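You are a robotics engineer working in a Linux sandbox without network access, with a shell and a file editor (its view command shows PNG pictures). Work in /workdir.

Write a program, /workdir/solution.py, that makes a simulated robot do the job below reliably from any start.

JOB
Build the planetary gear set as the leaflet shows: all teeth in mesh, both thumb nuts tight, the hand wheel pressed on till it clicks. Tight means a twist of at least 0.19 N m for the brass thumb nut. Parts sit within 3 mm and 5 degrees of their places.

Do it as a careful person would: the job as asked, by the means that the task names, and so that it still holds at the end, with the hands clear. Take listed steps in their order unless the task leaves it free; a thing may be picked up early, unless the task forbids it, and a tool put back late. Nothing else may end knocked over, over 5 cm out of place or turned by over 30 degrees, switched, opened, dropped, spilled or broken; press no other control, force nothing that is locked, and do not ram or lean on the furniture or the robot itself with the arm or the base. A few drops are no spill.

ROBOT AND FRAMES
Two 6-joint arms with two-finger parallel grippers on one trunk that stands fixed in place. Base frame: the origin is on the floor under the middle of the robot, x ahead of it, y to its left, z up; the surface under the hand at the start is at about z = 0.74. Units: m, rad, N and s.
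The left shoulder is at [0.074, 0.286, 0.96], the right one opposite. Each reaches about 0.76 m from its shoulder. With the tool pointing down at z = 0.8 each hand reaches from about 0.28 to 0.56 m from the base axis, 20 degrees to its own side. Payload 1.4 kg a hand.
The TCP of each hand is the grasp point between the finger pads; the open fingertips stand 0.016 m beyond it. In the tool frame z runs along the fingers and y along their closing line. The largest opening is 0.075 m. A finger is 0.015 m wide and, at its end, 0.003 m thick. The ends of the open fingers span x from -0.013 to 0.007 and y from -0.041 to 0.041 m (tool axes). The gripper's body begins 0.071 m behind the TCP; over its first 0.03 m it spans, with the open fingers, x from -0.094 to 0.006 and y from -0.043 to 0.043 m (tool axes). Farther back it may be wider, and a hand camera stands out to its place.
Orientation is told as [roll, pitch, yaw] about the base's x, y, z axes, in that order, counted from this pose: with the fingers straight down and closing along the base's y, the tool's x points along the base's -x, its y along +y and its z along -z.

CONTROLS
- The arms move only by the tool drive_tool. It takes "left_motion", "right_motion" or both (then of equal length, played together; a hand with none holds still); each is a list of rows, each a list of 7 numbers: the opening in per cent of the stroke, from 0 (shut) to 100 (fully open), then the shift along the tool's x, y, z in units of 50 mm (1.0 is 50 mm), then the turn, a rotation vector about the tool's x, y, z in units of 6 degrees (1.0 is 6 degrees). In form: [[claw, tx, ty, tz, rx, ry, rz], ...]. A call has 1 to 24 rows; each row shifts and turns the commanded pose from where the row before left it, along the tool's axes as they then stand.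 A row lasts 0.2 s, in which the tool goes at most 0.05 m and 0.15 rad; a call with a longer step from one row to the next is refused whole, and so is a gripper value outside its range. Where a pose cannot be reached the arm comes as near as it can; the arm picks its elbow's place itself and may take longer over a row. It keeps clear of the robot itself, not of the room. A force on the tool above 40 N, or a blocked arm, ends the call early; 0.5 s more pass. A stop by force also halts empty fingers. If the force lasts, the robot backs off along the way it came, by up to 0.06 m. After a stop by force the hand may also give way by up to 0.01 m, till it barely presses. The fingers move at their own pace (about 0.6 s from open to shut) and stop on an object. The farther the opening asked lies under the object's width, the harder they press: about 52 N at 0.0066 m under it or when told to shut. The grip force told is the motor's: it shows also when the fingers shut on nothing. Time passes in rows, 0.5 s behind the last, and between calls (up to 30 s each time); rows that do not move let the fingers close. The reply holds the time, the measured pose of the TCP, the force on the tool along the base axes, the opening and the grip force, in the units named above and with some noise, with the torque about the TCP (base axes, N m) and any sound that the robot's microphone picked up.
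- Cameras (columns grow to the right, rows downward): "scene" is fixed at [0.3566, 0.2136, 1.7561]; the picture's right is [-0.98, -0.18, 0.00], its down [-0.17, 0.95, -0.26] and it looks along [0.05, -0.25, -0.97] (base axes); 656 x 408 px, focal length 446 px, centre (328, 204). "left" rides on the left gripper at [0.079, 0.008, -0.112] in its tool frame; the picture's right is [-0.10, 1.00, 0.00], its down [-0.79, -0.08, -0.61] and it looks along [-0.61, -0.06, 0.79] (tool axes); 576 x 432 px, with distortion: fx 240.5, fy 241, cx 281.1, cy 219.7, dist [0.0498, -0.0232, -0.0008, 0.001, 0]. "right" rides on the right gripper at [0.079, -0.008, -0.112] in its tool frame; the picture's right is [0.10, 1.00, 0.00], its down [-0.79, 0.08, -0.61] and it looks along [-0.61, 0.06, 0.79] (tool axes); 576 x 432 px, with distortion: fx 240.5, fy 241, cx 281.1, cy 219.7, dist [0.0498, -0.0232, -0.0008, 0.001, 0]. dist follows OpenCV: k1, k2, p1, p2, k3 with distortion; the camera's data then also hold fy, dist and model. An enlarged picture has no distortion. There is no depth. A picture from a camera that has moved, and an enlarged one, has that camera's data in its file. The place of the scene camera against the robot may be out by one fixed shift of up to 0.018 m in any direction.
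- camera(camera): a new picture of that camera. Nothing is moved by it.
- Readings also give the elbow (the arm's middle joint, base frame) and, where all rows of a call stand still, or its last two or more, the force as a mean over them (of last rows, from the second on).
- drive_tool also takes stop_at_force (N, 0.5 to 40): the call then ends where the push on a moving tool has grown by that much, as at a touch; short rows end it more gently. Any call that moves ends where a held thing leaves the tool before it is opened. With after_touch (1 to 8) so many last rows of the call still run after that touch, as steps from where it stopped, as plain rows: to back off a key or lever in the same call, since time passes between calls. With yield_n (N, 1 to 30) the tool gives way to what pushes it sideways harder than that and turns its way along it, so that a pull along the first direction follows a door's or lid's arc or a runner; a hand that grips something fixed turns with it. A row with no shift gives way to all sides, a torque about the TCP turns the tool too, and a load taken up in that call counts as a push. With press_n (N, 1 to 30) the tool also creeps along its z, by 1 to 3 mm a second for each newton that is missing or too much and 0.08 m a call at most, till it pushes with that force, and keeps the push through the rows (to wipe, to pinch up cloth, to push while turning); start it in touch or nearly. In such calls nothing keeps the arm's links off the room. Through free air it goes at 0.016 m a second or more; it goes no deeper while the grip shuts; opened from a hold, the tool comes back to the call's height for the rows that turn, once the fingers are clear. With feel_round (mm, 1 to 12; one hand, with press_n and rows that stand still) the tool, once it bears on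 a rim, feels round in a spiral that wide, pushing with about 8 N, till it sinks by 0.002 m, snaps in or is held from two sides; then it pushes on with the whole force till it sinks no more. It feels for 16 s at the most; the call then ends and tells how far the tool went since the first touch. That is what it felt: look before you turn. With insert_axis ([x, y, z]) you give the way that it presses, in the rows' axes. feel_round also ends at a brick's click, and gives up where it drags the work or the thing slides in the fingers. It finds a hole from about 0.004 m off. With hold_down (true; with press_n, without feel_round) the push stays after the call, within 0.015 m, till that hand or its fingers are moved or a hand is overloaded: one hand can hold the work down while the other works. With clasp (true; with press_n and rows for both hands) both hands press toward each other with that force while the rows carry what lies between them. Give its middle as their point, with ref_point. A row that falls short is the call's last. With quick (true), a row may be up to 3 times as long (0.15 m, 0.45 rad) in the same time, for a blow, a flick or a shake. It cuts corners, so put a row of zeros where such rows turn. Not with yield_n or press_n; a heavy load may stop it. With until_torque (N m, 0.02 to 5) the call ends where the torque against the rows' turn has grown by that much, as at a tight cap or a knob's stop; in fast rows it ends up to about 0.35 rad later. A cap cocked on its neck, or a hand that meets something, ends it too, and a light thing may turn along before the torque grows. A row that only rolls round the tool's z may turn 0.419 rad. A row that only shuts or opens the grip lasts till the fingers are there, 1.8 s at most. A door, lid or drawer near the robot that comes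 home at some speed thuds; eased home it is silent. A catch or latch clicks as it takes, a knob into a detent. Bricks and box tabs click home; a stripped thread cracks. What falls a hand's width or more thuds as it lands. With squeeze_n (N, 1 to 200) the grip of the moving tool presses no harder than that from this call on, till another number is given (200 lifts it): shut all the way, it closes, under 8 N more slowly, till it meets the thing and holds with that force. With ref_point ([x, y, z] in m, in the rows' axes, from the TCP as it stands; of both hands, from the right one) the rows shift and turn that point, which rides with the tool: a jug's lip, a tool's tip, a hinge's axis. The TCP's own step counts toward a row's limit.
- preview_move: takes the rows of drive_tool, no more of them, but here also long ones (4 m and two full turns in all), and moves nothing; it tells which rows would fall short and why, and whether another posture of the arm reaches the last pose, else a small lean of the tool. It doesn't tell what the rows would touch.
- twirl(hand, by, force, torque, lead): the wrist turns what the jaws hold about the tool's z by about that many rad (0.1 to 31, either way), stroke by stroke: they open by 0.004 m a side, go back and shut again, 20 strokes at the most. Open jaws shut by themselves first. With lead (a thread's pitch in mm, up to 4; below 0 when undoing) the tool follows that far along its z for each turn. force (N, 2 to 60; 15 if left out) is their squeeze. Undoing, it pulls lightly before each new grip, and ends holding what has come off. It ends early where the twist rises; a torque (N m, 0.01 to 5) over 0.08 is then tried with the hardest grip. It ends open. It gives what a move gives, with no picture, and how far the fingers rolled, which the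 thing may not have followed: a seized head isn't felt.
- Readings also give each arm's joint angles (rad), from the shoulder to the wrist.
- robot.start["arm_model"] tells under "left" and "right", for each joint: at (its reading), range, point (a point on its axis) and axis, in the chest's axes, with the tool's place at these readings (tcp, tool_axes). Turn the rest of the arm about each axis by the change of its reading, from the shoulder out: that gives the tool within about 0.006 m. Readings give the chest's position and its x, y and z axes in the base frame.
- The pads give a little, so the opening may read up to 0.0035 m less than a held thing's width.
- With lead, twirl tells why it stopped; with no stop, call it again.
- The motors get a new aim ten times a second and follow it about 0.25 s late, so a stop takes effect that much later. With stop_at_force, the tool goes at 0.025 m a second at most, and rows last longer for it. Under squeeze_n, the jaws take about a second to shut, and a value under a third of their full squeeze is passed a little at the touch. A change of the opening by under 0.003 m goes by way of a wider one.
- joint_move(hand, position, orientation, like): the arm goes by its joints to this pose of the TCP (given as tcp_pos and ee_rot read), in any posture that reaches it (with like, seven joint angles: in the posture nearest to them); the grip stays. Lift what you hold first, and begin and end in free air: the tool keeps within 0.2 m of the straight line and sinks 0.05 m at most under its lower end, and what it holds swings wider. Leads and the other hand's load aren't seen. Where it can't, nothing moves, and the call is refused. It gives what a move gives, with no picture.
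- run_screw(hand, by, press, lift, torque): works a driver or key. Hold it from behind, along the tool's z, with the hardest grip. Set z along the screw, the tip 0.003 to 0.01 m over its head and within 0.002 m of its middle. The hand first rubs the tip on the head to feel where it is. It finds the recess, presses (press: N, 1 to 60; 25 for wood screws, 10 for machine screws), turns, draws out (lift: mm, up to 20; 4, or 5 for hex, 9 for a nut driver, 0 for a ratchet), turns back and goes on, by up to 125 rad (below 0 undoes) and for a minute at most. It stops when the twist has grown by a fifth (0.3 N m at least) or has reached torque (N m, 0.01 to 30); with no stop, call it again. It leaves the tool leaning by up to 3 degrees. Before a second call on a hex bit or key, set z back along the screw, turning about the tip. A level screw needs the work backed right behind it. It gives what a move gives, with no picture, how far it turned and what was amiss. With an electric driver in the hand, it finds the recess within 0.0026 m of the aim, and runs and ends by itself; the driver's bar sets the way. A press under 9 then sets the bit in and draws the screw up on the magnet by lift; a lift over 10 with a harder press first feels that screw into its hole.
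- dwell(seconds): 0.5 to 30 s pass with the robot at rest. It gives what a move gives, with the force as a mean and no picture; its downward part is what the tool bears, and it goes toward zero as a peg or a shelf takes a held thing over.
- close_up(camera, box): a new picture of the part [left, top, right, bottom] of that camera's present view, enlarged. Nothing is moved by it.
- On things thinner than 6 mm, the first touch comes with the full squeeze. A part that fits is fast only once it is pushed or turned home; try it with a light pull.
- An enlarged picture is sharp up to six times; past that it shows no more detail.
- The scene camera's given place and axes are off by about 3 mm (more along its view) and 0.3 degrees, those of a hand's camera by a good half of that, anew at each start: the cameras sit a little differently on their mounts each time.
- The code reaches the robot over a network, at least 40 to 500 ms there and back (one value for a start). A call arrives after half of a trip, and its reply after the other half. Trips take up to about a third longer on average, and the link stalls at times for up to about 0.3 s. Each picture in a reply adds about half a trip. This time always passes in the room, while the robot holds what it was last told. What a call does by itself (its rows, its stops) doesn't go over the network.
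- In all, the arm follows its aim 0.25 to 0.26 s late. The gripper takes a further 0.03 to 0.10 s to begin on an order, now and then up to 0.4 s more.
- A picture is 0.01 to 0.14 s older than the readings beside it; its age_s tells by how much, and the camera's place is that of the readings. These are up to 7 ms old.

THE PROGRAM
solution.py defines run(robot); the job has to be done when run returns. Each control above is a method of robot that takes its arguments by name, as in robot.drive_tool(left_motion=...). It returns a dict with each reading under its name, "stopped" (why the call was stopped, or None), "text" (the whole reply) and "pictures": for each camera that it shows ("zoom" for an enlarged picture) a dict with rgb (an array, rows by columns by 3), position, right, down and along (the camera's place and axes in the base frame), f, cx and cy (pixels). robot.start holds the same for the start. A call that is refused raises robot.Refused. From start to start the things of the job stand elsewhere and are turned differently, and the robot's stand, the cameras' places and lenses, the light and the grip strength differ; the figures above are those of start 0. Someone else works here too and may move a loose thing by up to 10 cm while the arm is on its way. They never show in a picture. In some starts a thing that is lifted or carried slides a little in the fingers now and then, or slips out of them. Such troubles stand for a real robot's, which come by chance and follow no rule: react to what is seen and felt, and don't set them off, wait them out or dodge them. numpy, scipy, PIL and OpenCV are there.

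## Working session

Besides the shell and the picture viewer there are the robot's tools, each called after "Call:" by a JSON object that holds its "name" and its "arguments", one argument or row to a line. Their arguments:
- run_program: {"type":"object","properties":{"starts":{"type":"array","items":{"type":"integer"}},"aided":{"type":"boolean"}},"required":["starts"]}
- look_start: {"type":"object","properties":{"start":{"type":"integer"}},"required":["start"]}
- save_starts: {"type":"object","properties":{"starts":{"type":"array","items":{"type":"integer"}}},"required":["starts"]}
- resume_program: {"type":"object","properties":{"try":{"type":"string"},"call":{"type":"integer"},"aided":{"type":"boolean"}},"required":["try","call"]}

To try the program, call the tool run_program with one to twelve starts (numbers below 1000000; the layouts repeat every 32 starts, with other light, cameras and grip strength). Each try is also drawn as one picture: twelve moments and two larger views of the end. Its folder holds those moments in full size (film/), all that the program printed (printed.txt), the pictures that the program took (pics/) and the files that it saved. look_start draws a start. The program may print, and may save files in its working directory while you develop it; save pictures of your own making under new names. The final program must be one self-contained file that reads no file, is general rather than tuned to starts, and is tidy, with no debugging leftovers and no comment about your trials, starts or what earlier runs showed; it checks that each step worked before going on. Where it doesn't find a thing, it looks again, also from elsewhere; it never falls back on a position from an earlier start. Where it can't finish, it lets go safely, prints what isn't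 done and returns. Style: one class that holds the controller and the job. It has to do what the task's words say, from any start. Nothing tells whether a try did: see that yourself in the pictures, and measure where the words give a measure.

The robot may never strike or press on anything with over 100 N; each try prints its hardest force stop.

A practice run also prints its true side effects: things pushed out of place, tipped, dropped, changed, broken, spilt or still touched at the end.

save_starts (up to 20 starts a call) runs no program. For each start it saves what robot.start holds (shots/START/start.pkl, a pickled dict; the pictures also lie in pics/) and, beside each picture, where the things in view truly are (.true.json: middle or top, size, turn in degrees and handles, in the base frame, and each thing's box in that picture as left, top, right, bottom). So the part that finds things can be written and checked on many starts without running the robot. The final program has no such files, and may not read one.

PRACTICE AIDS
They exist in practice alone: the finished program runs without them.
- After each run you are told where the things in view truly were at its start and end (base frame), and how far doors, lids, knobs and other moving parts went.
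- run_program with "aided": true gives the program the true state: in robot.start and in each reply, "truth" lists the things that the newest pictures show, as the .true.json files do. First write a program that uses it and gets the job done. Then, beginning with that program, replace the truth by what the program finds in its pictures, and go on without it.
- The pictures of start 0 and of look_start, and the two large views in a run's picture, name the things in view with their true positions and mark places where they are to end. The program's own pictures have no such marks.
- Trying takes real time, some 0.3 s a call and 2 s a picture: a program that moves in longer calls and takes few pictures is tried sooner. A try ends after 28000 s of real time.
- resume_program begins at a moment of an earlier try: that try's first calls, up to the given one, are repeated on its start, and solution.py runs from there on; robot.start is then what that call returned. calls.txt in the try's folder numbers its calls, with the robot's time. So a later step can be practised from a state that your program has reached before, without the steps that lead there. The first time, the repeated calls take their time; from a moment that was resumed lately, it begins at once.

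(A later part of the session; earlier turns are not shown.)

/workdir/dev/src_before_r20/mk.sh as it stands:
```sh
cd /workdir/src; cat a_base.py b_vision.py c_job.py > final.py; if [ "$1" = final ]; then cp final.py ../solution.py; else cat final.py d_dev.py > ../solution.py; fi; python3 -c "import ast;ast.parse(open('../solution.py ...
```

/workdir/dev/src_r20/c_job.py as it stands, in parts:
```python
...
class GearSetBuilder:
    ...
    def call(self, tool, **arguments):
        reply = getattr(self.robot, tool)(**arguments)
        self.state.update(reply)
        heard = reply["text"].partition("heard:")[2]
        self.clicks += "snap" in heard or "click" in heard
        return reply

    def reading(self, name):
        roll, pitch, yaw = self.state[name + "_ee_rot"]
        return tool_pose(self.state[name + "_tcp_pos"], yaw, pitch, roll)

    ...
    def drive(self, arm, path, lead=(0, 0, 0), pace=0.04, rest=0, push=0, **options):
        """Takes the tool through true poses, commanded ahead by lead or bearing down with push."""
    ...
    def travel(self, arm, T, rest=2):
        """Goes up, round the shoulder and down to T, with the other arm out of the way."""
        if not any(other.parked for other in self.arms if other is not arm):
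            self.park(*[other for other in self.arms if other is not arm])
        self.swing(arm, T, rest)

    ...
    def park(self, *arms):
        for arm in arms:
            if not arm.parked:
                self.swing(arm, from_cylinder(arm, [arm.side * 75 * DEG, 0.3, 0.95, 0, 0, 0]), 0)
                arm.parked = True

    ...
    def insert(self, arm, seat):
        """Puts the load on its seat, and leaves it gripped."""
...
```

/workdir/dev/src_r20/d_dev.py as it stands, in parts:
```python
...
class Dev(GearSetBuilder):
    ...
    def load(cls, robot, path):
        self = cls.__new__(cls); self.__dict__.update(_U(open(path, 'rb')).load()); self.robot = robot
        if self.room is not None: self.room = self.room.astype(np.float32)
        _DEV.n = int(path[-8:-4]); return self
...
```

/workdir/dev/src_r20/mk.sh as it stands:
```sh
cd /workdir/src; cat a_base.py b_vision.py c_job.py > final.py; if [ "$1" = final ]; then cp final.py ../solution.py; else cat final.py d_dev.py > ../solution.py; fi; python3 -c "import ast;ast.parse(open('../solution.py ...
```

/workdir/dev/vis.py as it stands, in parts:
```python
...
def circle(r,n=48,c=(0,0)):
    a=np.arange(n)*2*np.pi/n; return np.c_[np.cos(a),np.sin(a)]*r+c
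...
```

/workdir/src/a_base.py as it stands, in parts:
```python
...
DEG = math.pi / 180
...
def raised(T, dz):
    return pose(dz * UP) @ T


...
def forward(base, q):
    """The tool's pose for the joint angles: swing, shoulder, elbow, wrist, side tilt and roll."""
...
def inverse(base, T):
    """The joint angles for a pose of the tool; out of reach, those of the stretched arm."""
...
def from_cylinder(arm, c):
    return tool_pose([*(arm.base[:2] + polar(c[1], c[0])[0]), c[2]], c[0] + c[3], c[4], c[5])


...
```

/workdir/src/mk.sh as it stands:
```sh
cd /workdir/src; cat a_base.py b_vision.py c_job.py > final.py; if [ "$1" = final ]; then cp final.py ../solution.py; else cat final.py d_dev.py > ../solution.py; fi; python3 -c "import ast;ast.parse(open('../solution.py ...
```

```bash
cd /workdir; cat > src/cfg.py <<'E'
STATE=None
def main(d):
    rnd=np.random.default_rng(1); L=[]
    for arm in d.arms:
        d.park(*[a for a in d.arms if a is not arm])
        for c in ([-0.5*arm.side,0.45,0.87,0.3,0,0],[-0.5*arm.side,0.53,0.87,-0.2,-0.5,0]):
            T=from_cylinder(arm,c); d.travel(arm,T); q0=inverse(arm.base,T); q=q0.copy()
            for i in range(45):
                q=np.clip(q+rnd.normal(0,1,6)*np.array([.4,.4,.5,.7,.7,.7])*DEG*rnd.choice([0.4,1,2]),q0-3*DEG,q0+3*DEG)
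                r=d.drive(arm,[forward(arm.base,q)],pace=rnd.choice([0.003,0.008]))
                qr=inverse(arm.base,d.reading(arm.name))
                if i%5==0:
                    d.call('dwell',seconds=0.5); q2=inverse(arm.base,d.reading(arm.name))
                else: q2=qr*np.nan
                L.append(dict(arm=arm.name,c=c,q=q.copy(),qr=qr,q2=q2,j=r[arm.name+'_joint angles'],F=r[arm.name+'_contact_force'],M=r[arm.name+'_moment'],t=r['clock'],text=r['text'],stopped=r['stopped']))
            d.travel(arm,raised(T,0.02))
    _pk.dump(L,open('band.pkl','wb'))
E
sh src/mk.sh
```

```text
(no output)
```

Call:
{"name": "run_program", "arguments": {
  "starts": [0,3,9]
}}

```text
start 0: the program ran to its end; ended at 244 s after 228 calls; force stops 0; side effects: none; picture: runs/021_start0/film.png
truly, at the start (base frame, m): gear plate middle [0.478, -0.077, 0.77], turned 70.0 degrees; sun gear middle [0.441, 0.101, 0.764], turned 158.0 degrees; planet gear middle [0.426, -0.295, 0.752], turned -76.0 degrees; planet gear middle [0.641, -0.191, 0.752], turned -30.0 degrees; planet gear middle [0.346, -0.325, 0.752], turned -142.0 degrees; planet gear middle [0.668, -0.292, 0.752], turned -38.0 degrees; ring gear middle [0.582, 0.19, 0.751], turned 152.0 degrees; spacer sleeve middle [0.445, 0.32, 0.754], turned 40.0 degrees; spacer sleeve middle [0.382, 0.163, 0.754], turned 104.0 degrees; gear bridge middle [0.32, -0.161, 0.744], turned -83.0 degrees; brass thumb nut middle [0.573, -0.335, 0.747], turned -37.0 degrees; brass thumb nut middle [0.627, -0.117, 0.747], turned -166.0 degrees; hand wheel middle [0.527, -0.269, 0.748], turned -8.0 degrees
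truly, at the end (base frame, m): gear plate middle [0.478, -0.077, 0.77], turned 70.0 degrees; sun gear middle [0.441, 0.101, 0.764], turned 158.0 degrees; planet gear middle [0.426, -0.295, 0.752], turned -76.0 degrees; planet gear middle [0.641, -0.191, 0.752], turned -30.0 degrees; planet gear middle [0.346, -0.325, 0.752], turned -142.0 degrees; planet gear middle [0.668, -0.292, 0.752], turned -38.0 degrees; ring gear middle [0.582, 0.19, 0.751], turned 152.0 degrees; spacer sleeve middle [0.445, 0.32, 0.754], turned 40.0 degrees; spacer sleeve middle [0.382, 0.163, 0.754], turned 104.0 degrees; gear bridge middle [0.32, -0.161, 0.744], turned -83.0 degrees; brass thumb nut middle [0.573, -0.335, 0.747], turned -37.0 degrees; brass thumb nut middle [0.627, -0.117, 0.747], turned -166.0 degrees; hand wheel middle [0.527, -0.269, 0.748], turned -8.0 degrees; gear set leaflet middle [0.842, -0.138, 0.873], turned -95.0 degrees
fitted 0 troubles 0 MB 113 TIMES {'drive_tool': [192.0, 198.0, 206.0], 'dwell': [36.0, 32.0, 38.0]} cpu 1 wall 231 16:05:10

start 3: the program ran to its end; ended at 271 s after 228 calls; force stops 0; side effects: none; picture: runs/021_start3/film.png
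truly, at the start (base frame, m): gear plate middle [0.574, -0.03, 0.77], turned -6.0 degrees; sun gear middle [0.465, 0.11, 0.764], turned -105.0 degrees; planet gear middle [0.49, -0.219, 0.752], turned -98.0 degrees; planet gear middle [0.448, -0.287, 0.752], turned 8.0 degrees; planet gear middle [0.352, -0.331, 0.752], turned 83.0 degrees; planet gear middle [0.714, -0.291, 0.752], turned 133.0 degrees; ring gear middle [0.553, 0.234, 0.751], turned 9.0 degrees; spacer sleeve middle [0.631, 0.097, 0.754], turned 64.0 degrees; spacer sleeve middle [0.399, 0.326, 0.754], turned -34.0 degrees; gear bridge middle [0.366, -0.101, 0.744], turned -114.0 degrees; brass thumb nut middle [0.339, -0.233, 0.747], turned 81.0 degrees; brass thumb nut middle [0.462, -0.341, 0.747], turned 96.0 degrees; hand wheel middle [0.602, -0.207, 0.748], turned 166.0 degrees
truly, at the end (base frame, m): gear plate middle [0.574, -0.03, 0.77], turned -6.0 degrees; sun gear middle [0.465, 0.11, 0.764], turned -105.0 degrees; planet gear middle [0.49, -0.219, 0.752], turned -98.0 degrees; planet gear middle [0.448, -0.287, 0.752], turned 8.0 degrees; planet gear middle [0.352, -0.331, 0.752], turned 83.0 degrees; planet gear middle [0.714, -0.291, 0.752], turned 133.0 degrees; ring gear middle [0.553, 0.234, 0.751], turned 9.0 degrees; spacer sleeve middle [0.631, 0.097, 0.754], turned 64.0 degrees; spacer sleeve middle [0.399, 0.326, 0.754], turned -34.0 degrees; gear bridge middle [0.366, -0.101, 0.744], turned -114.0 degrees; brass thumb nut middle [0.339, -0.233, 0.747], turned 81.0 degrees; brass thumb nut middle [0.462, -0.341, 0.747], turned 96.0 degrees; hand wheel middle [0.602, -0.207, 0.748], turned 166.0 degrees; gear set leaflet middle [0.845, -0.016, 0.873], turned -101.0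 degrees
fitted 0 troubles 0 MB 112 TIMES {'drive_tool': [192.0, 210.0, 228.0], 'dwell': [36.0, 33.0, 42.0]} cpu 1 wall 244 16:05:09

start 9: the program ran to its end; ended at 251 s after 228 calls; force stops 0; side effects: none; picture: runs/021_start9/film.png
truly, at the start (base frame, m): gear plate middle [0.609, -0.017, 0.77], turned 125.0 degrees; sun gear middle [0.341, 0.049, 0.764], turned -70.0 degrees; planet gear middle [0.218, -0.14, 0.752], turned -151.0 degrees; planet gear middle [0.363, -0.284, 0.752], turned -130.0 degrees; planet gear middle [0.436, -0.032, 0.752], turned 47.0 degrees; planet gear middle [0.364, -0.052, 0.752], turned 149.0 degrees; ring gear middle [0.661, 0.3, 0.751], turned -26.0 degrees; spacer sleeve middle [0.617, 0.17, 0.754], turned -91.0 degrees; spacer sleeve middle [0.54, 0.252, 0.754], turned 121.0 degrees; gear bridge middle [0.487, 0.104, 0.744], turned -138.0 degrees; brass thumb nut middle [0.36, -0.19, 0.747], turned 145.0 degrees; brass thumb nut middle [0.488, -0.162, 0.747], turned 49.0 degrees; hand wheel middle [0.575, -0.198, 0.748], turned 172.0 degrees
truly, at the end (base frame, m): gear plate middle [0.609, -0.017, 0.77], turned 125.0 degrees; sun gear middle [0.341, 0.049, 0.764], turned -70.0 degrees; planet gear middle [0.218, -0.14, 0.752], turned -151.0 degrees; planet gear middle [0.436, -0.032, 0.752], turned 47.0 degrees; planet gear middle [0.364, -0.052, 0.752], turned 149.0 degrees; ring gear middle [0.661, 0.3, 0.751], turned -26.0 degrees; spacer sleeve middle [0.617, 0.17, 0.754], turned -91.0 degrees; spacer sleeve middle [0.54, 0.252, 0.754], turned 121.0 degrees; gear bridge middle [0.487, 0.104, 0.744], turned -138.0 degrees; brass thumb nut middle [0.36, -0.19, 0.747], turned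 145.0 degrees; brass thumb nut middle [0.488, -0.162, 0.747], turned 49.0 degrees; hand wheel middle [0.575, -0.198, 0.748], turned 172.0 degrees; gear set leaflet middle [0.826, -0.219, 0.873], turned -130.0 degrees
fitted 0 troubles 0 MB 113 TIMES {'drive_tool': [192.0, 204.0, 212.0], 'dwell': [36.0, 34.0, 38.0]} cpu 1 wall 239 16:05:10
```

```bash
cd /workdir; cat > /tmp/band.py <<'E'
import pickle,numpy as np,cv2
np.set_printoptions(precision=2,suppress=True,linewidth=200)
W,H=300,170
img=np.full((H*6+10,W*6,3),255,np.uint8)
row=0
for s in (0,3,9):
    L=pickle.load(open(f'/workdir/runs/021_start{s}/band.pkl','rb'))
    for arm in ('left','right'):
        for ci in range(2):
            X=[l for l in L if l['arm']==arm][45*ci:45*ci+45]
            q=np.degrees([l['q'] for l in X]); r=np.degrees([l['qr'] for l in X]); q2=np.degrees([l['q2'] for l in X])
            e=(q-r)[1:]; dr=np.diff(r,axis=0)
            up=[np.median(e[dr[:,j]>0.15,j]) for j in range(6)]; dn=[np.median(e[dr[:,j]<-0.15,j]) for j in range(6)]
            su=[np.std(e[dr[:,j]>0.15,j]) for j in range(6)]
            print(s,arm,ci,'half',(np.array(up)-dn)/2,'mid',(np.array(up)+dn)/2,'sd',np.array(su),'creep',np.nanmax(np.abs(q2-r),0))
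            for j in range(6):
                cv2.line(img,(W*j,H*row+H//2),(W*j+W-10,H*row+H//2),(200,200,200)); cv2.line(img,(W*j+W//2,H*row),(W*j+W//2,H*row+H-5),(200,200,200))
                for a,b in zip(dr[:,j],e[:,j]): cv2.circle(img,(int(W*j+W/2+a*50),int(H*row+H/2-b*70)),2,(255,0,0) if ci else (0,0,255),-1)
        row+=1
cv2.imwrite('/workdir/pics/m.png',img)
print(L[3]['text'])
E
python3 /tmp/band.py
```

```text
0 left 0 half [ 0.1   0.15 -0.32 -0.14  0.17  0.14] mid [-0.11  0.26 -0.54  0.21 -0.01 -0.01] sd [0.08 0.28 0.31 0.34 0.08 0.13] creep [0.19 0.15 0.29 0.25 0.11 0.09]
0 left 1 half [ 0.13  0.18 -0.09 -0.    0.04  0.18] mid [-0.03  0.18 -0.25  0.08 -0.06 -0.08] sd [0.13 0.12 0.25 0.26 0.19 0.13] creep [0.22 0.12 0.17 0.19 0.17 0.11]
0 right 0 half [ 0.1   0.14 -0.37 -0.05  0.12  0.06] mid [-0.03 -0.17  0.25 -0.31 -0.09  0.07] sd [0.11 0.36 0.5  0.35 0.11 0.13] creep [0.21 0.31 0.61 0.46 0.12 0.1 ]
0 right 1 half [ 0.12  0.17 -0.06 -0.09  0.07  0.08] mid [-0.04 -0.13  0.12 -0.2   0.08  0.06] sd [0.21 0.22 0.3  0.22 0.16 0.15] creep [0.16 0.09 0.2  0.22 0.34 0.14]
3 left 0 half [ 0.07  0.05 -0.22 -0.08  0.13  0.11] mid [ 0.01  0.15 -0.43  0.08 -0.02 -0.03] sd [0.1  0.25 0.4  0.28 0.12 0.16] creep [0.14 0.18 0.37 0.2  0.12 0.14]
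3 left 1 half [ 0.12  0.15 -0.    0.01  0.04  0.15] mid [-0.01  0.15 -0.1   0.11 -0.   -0.01] sd [0.14 0.13 0.3  0.26 0.16 0.13] creep [0.14 0.14 0.25 0.23 0.14 0.08]
3 right 0 half [ 0.11  0.02 -0.46  0.03  0.09  0.07] mid [-0.01 -0.2   0.37 -0.28 -0.03  0.05] sd [0.1  0.3  0.67 0.47 0.12 0.11] creep [0.12 0.13 0.19 0.17 0.11 0.06]
3 right 1 half [ 0.12  0.22 -0.09 -0.03  0.13  0.07] mid [-0.08 -0.17  0.39 -0.28  0.01  0.1 ] sd [0.13 0.24 0.34 0.24 0.16 0.16] creep [0.12 0.11 0.19 0.19 0.12 0.15]
9 left 0 half [ 0.14  0.12 -0.2  -0.12  0.09  0.11] mid [-0.    0.05 -0.29 -0.04  0.05 -0.03] sd [0.1  0.37 0.65 0.39 0.15 0.1 ] creep [0.16 0.31 0.81 0.39 0.03 0.05]
9 left 1 half [ 0.07  0.21 -0.14 -0.04  0.08  0.11] mid [ 0.04  0.23 -0.47  0.29 -0.04 -0.07] sd [0.09 0.15 0.34 0.31 0.18 0.15] creep [0.08 0.14 0.21 0.21 0.14 0.12]
9 right 0 half [ 0.09 -0.07 -0.44 -0.25  0.13  0.13] mid [ 0.05 -0.53  0.87 -0.56 -0.01  0.16] sd [0.08 0.35 0.46 0.43 0.12 0.1 ] creep [0.07 0.16 0.24 0.23 0.11 0.05]
9 right 1 half [ 0.06  0.29 -0.15 -0.05  0.17  0.07] mid [ 0.   -0.37  0.56 -0.21  0.13  0.14] sd [0.07 0.3  0.32 0.32 0.08 0.12] creep [0.1  0.07 0.2  0.11 0.07 0.08]
clock: 12.1
left_tcp_pos: [0.4571, 0.0775, 0.8533]
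left_ee_rot: [-0.037, 0.002, -0.213]
left_contact_force: [0.3, 1.0, -0.3]
left_moment: [0.02, -0.02, 0.0]
left_gripper_width: 0.0747
left_gripper_force: 0.1
left_joint angles: [0.473, 1.009, 0.0, 0.831, 1.295, 1.534, 0.26]
left_elbow: [0.2755, 0.1896, 1.1025]
right_tcp_pos: [0.1401, -0.5896, 0.9511]
right_ee_rot: [-0.002, -0.003, -1.313]
right_contact_force: [0.0, 0.5, 0.4]
right_moment: [0.03, 0.01, -0.03]
right_gripper_width: 0.0751
right_gripper_force: 0.1
right_joint angles: [-1.302, 0.279, 0.0, 1.621, 1.239, 1.573, 0.01]
right_elbow: [0.0838, -0.3893, 1.2148]
left joints allow a turn about the tool's z of: [2.269, -1.745]
chest position: [0.0, 0.0001, 0.9599]
chest axes: [[1.0, 0.0, 0.0], [0.0, 1.0, 0.0], [0.0, 0.0, 1.0]]
```

View /workdir/pics/m.png

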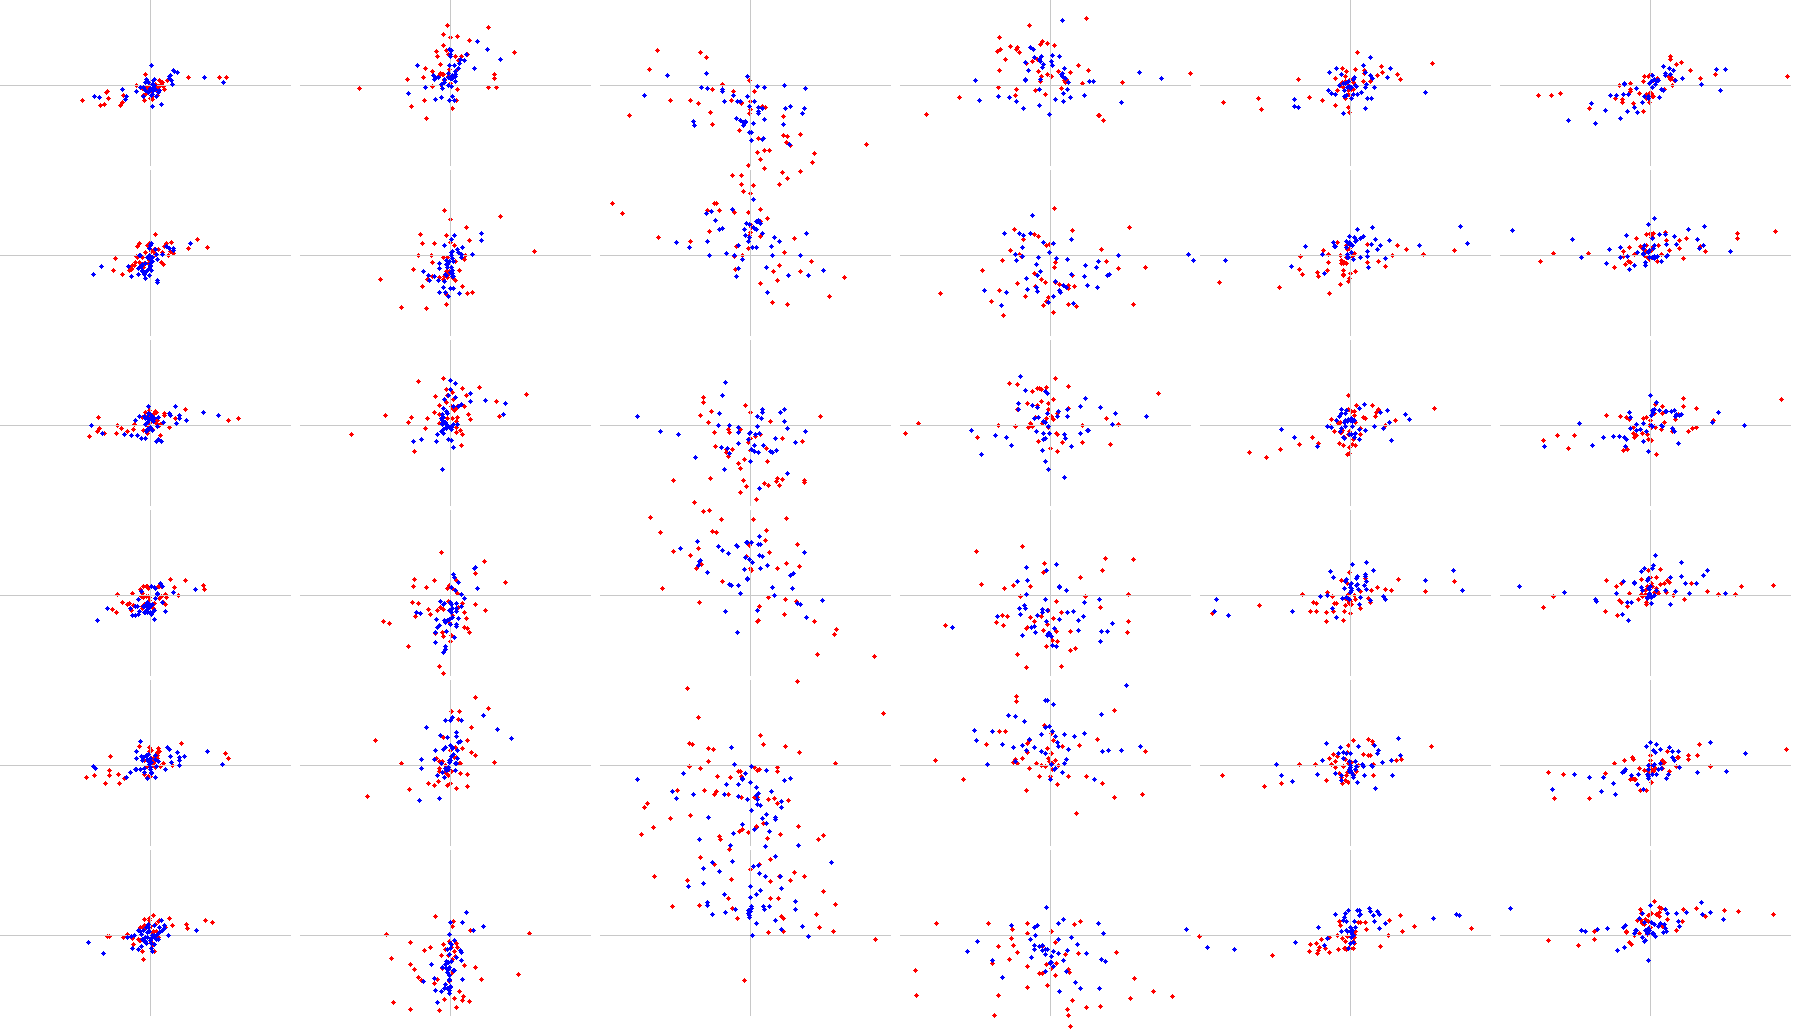

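```bash
cd /workdir; cat > /tmp/band2.py <<'E'
import sys; sys.path.insert(0,'/workdir/dev')
from vw import *
np.set_printoptions(precision=2,suppress=True,linewidth=220)
L=pickle.load(open(f'/workdir/runs/021_start9/band.pkl','rb'))
for arm,side in (('right',-1),):
    base=np.array([0.06,0.3*side,0.96])
    X=[l for l in L if l['arm']==arm][:45]
    for a,l in zip(X,X[1:]):
        j=np.array(l['j']); 
        print('dcmd',np.degrees(l['q']-a['q']),'dj',np.degrees(j-a['j'])[[0,1,3,4,5,6]],'e',np.degrees(l['q']-l['qr']),'cart',(forward(base,l['q'])-forward(base,l['qr']))[:3,3]*1e3)
    print(np.degrees(X[0]['q']),np.degrees(X[0]['j']))
E
python3 /tmp/band2.py
```

```text
dcmd [ 0.15 -0.15 -0.1  -0.1   0.19  0.04] dj [ 0.17  0.   -0.23 -0.29 -0.17  0.17] e [ 0.11 -0.17  0.38 -0.17  0.18  0.36] cart [-1.04  0.64 -0.25]
dcmd [ 0.48  0.02  1.11 -1.02 -2.01 -0.4 ] dj [ 0.52  0.17  0.34 -0.34  1.6   0.11] e [ 0.14 -0.24  1.08 -0.75 -0.29  0.01] cart [-0.98 -0.34 -2.65]
dcmd [-0.22  0.41  0.09 -0.42 -0.75  0.  ] dj [ 0.    0.    0.4  -0.86  0.69  0.  ] e [-0.11  0.12  0.76 -0.35 -0.24  0.16] cart [-0.77 -2.5  -3.87]
dcmd [-0.45 -1.15 -0.48  1.42 -2.79  0.  ] dj [-0.57  0.   -0.8   1.78  3.09  0.23] e [-0.03 -0.92  1.   -0.62 -0.02  0.19] cart [ 0.2  -0.39  2.77]
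dcmd [ 0.15 -0.6  -2.09  0.14  2.54  0.15] dj [ 0.06 -1.09 -2.12  0.23 -2.41 -0.11] e [ 0.05 -0.34  0.83 -0.58  0.1   0.31] cart [-0.53  0.22 -0.92]
dcmd [-0.03 -0.86  0.25 -0.29 -1.02  0.55] dj [-0.06 -0.8   0.8  -0.8   0.63 -0.63] e [ 0.11 -0.5   0.52 -0.14 -0.27  0.2 ] cart [-0.58 -0.39  1.82]
dcmd [-0.21  0.35 -0.44  0.45 -0.66  0.37] dj [ 0.06  0.   -0.4   0.46  0.8  -0.4 ] e [-0.15 -0.18  0.52 -0.26 -0.14  0.22] cart [ 0.34 -1.9  -0.72]
dcmd [ 0.24  0.04  0.29 -0.23 -0.13  0.24] dj [-0.06  0.29 -0.63  0.4   0.06 -0.29] e [ 0.1  -0.44  1.41 -0.93 -0.19  0.15] cart [-0.87 -0.43 -2.51]
dcmd [-0.17  0.17  0.09  0.27 -0.09  0.16] dj [-0.23 -0.29  1.72 -0.86  0.11 -0.11] e [ 0.11 -0.14  0.11  0.08 -0.21  0.3 ] cart [-0.45 -0.24  0.76]
dcmd [-0.55 -0.68 -0.28 -0.38 -0.44 -1.47] dj [-0.4   0.29 -2.41  0.86  0.4   1.15] e [ 0.01 -0.91  1.88 -1.03 -0.25 -0.07] cart [-1.21 -1.42 -0.73]
dcmd [-0.43  0.23 -0.58 -1.23 -0.2   2.83] dj [-0.4   0.23 -0.69 -1.09  0.29 -2.41] e [-0.06 -0.93  2.   -1.15 -0.04  0.3 ] cart [-0.98 -1.52 -1.15]
dcmd [ 0.67  0.62  0.14 -0.4   0.09 -0.81] dj [ 0.4   0.    1.6  -0.97 -0.06  0.29] e [ 0.23 -0.21  0.43 -0.4  -0.04 -0.13] cart [-0.7   1.8  -0.22]
dcmd [ 0.    0.21  0.48  1.21 -0.09  0.73] dj [ 0.11  0.11  0.69  0.57  0.06 -0.4 ] e [ 0.24 -0.12  0.23  0.2  -0.19  0.06] cart [-1.96  0.32  0.22]
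dcmd [-0.72 -0.49 -0.98  1.37  1.29  1.78] dj [-0.52  0.06 -2.01  2.29 -1.09 -1.49] e [-0.   -0.8   1.43 -0.88  0.05  0.34] cart [-0.51 -0.46  0.19]
dcmd [ 0.04 -0.09 -0.23  0.13  0.08 -0.31] dj [ 0.   -0.06 -0.06  0.   -0.11  0.11] e [ 0.02 -0.64  1.01 -0.56  0.05  0.18] cart [-0.65 -0.25  0.72]
dcmd [-0.28 -0.03 -0.06 -0.15 -0.3   0.27] dj [-0.17  0.    0.   -0.17  0.23 -0.23] e [-0.08 -0.66  0.94 -0.55 -0.01  0.26] cart [ 0.1  -0.94  1.2 ]
dcmd [ 0.47  0.05  0.   -0.27 -0.83  0.31] dj [ 0.17 -0.23  0.57 -0.92  0.57 -0.11] e [ 0.2  -0.47  0.53 -0.05 -0.22  0.47] cart [-1.22  0.02  1.67]
dcmd [ 0.05 -0.1   0.    0.05 -0.23  0.04] dj [ 0.11  0.11 -0.69  0.8   0.52 -0.17] e [ 0.15 -0.95  1.71 -1.02 -0.03  0.32] cart [-1.24  0.24  0.25]
dcmd [-0.45 -0.35  0.15 -1.17  0.    1.06] dj [-0.17 -0.11 -0.63 -0.57 -0.11 -1.09] e [-0.08 -1.08  2.24 -1.46 -0.09  0.27] cart [-0.28 -1.5  -1.01]
dcmd [ 0.27 -0.16 -0.15  0.26  0.26 -0.21] dj [ 0.06 -0.52  1.2  -0.92 -0.06  0.  ] e [ 0.03 -0.61  0.61 -0.17  0.05  0.16] cart [-0.88 -0.19  2.25]
dcmd [-0.01 -0.28  0.   -0.62 -0.08 -0.6 ] dj [-0.06  0.11 -1.49  0.4  -0.23  0.46] e [ 0.14 -1.03  2.07 -1.15 -0.12  0.03] cart [-1.84 -0.22 -0.64]
dcmd [ 1.19 -0.24  0.74 -0.95 -0.19 -2.15] dj [ 1.09 -1.09  3.09 -2.12  0.23  2.01] e [ 0.21  0.01 -0.5   0.16 -0.2  -0.08] cart [0.47 1.71 2.11]
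dcmd [-0.02  0.25 -0.24 -0.07  0.01  0.38] dj [ 0.    0.    0.   -0.06  0.    0.  ] e [ 0.2   0.19 -0.64  0.05 -0.19  0.29] cart [1.34 1.93 1.21]
dcmd [-1.07  1.42 -0.49 -0.55 -0.01  1.8 ] dj [-0.8   1.38 -1.32 -0.23  0.06 -1.66] e [-0.02  0.02  0.41 -0.42 -0.18  0.33] cart [ 0.66 -0.7  -1.86]
dcmd [-0.28 -0.04  0.    0.    0.62  0.24] dj [-0.23  0.   -0.06 -0.17 -0.57  0.  ] e [-0.07  0.26  0.04  0.02 -0.17  0.48] cart [ 0.26 -1.48 -2.16]
dcmd [-0.42  0.21  0.86  0.   -0.03 -0.34] dj [-0.17  0.23  1.09  0.    0.11  0.06] e [-0.36  0.07  0.27 -0.28 -0.05  0.31] cart [ 1.66 -2.85 -1.67]
dcmd [-0.03 -0.16 -0.86  0.   -0.59 -0.28] dj [-0.11  0.11 -1.2   0.29  0.46  0.23] e [-0.23 -0.09  0.42 -0.41 -0.07  0.22] cart [ 1.32 -1.85 -1.09]
dcmd [ 0.1  -0.1   0.    0.29  0.   -0.09] dj [ 0.   -0.11  0.    0.17  0.    0.  ] e [-0.23 -0.31  0.79 -0.49 -0.02  0.23] cart [ 0.58 -2.15 -0.9 ]
dcmd [ 0.03  0.01  0.03 -0.29  0.11  0.36] dj [ 0.    0.29 -0.8   0.23  0.   -0.11] e [-0.11 -0.35  1.22 -0.72  0.01  0.4 ] cart [-0.4  -1.64 -2.39]
dcmd [-0.08 -0.26  0.05  0.   -0.08  0.02] dj [-0.17  0.    0.11  0.06  0.   -0.11] e [-0.07 -0.88  1.48 -1.06 -0.02  0.29] cart [ 0.39 -0.77  0.58]
dcmd [ 0.21 -0.02  0.15  0.17  0.36  0.32] dj [ 0.17 -0.52  0.97 -0.46 -0.17 -0.29] e [-0.04 -0.11  0.3  -0.26  0.18  0.38] cart [ 0.15  0.03 -0.46]
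dcmd [ 0.   -1.74 -0.23  0.95  1.23  0.64] dj [-0.11 -0.97 -1.26  1.49 -1.2  -0.57] e [ 0.11 -1.06  1.66 -0.91  0.13  0.36] cart [-1.44  0.3   1.31]
dcmd [ 0.23  0.05  1.23  2.18 -0.55  0.  ] dj [ 0.11 -0.29  1.38  2.12  0.29 -0.23] e [ 0.27 -0.69  1.42 -0.81 -0.2   0.12] cart [-1.72  0.74 -0.53]
dcmd [-0.16  0.23  0.36  0.36 -0.48  0.  ] dj [-0.17 -0.11  0.69  0.06  0.4  -0.11] e [ 0.22 -0.29  0.9  -0.48 -0.19  0.11] cart [-1.45  0.48 -1.43]
dcmd [ 1.21  1.09 -1.3  -1.41 -0.61  0.  ] dj [ 1.26  1.38 -2.01 -0.97  0.63  0.  ] e [ 0.18 -0.56  1.53 -0.86 -0.18  0.11] cart [-1.67 -0.08 -2.01]
dcmd [ 0.2  -0.67  0.41  1.94  0.   -0.3 ] dj [ 0.23 -0.69  1.43  1.2   0.06  0.23] e [ 0.2  -0.65  0.84 -0.26 -0.1   0.02] cart [-1.76  0.39  1.66]
dcmd [-0.06 -0.09  0.88  0.89  0.58 -0.54] dj [ 0.   -0.29  1.38  0.57 -0.29  0.52] e [ 0.12 -0.22  0.06  0.15  0.18 -0.1 ] cart [-1.27  1.02  1.5 ]
dcmd [ 0.06 -0.09 -0.07 -0.14  0.59  0.05] dj [ 0.06 -0.11 -0.17  0.11 -0.69  0.17] e [ 0.04 -0.3   0.23 -0.11 -0.    0.21] cart [-0.13  0.14  1.28]
dcmd [-0.87  0.29 -0.54 -0.8   0.42 -0.61] dj [-0.74  0.69 -2.12  0.4  -0.4   0.52] e [-0.01 -0.64  1.82 -1.31  0.08  0.05] cart [-0.62 -0.28 -2.82]
dcmd [ 0.89 -1.44 -0.15 -2.22 -0.1   1.26] dj [ 0.69 -1.2   0.11 -2.58  0.17 -0.92] e [ 0.14 -0.96  1.55 -0.87  0.2   0.38] cart [-1.6   0.72  0.87]
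dcmd [ 0.69 -0.26 -0.83 -0.2   1.09 -1.95] dj [ 0.8  -0.86  0.8  -1.32 -0.97  1.43] e [ 0.09 -0.43  0.06  0.16  0.28 -0.15] cart [-1.3   1.18  3.09]
dcmd [-0.56  0.48  0.07 -0.31  0.71 -0.91] dj [-0.34  0.46 -0.92  0.29 -0.8   0.97] e [-0.14 -0.47  1.11 -0.54  0.21  0.05] cart [-0.87 -1.21 -1.08]
dcmd [ 0.56 -0.11  1.34  0.25 -1.01 -0.37] dj [ 0.23 -0.17  2.29 -0.29  0.69  0.4 ] e [ 0.11 -0.19 -0.07  0.16 -0.12 -0.01] cart [-0.44  0.33  1.81]
dcmd [-0.17 -0.34 -0.4  -1.05  0.06  0.26] dj [-0.11 -0.11 -1.09 -0.52  0.23  0.11] e [ 0.07 -0.55  0.77 -0.45  0.14  0.28] cart [-0.71  0.43  1.01]
[32.35 57.89 32.39 90.51  2.37 13.04] [ 32.2   57.81   0.    46.01  77.01  87.78 -12.89]
```

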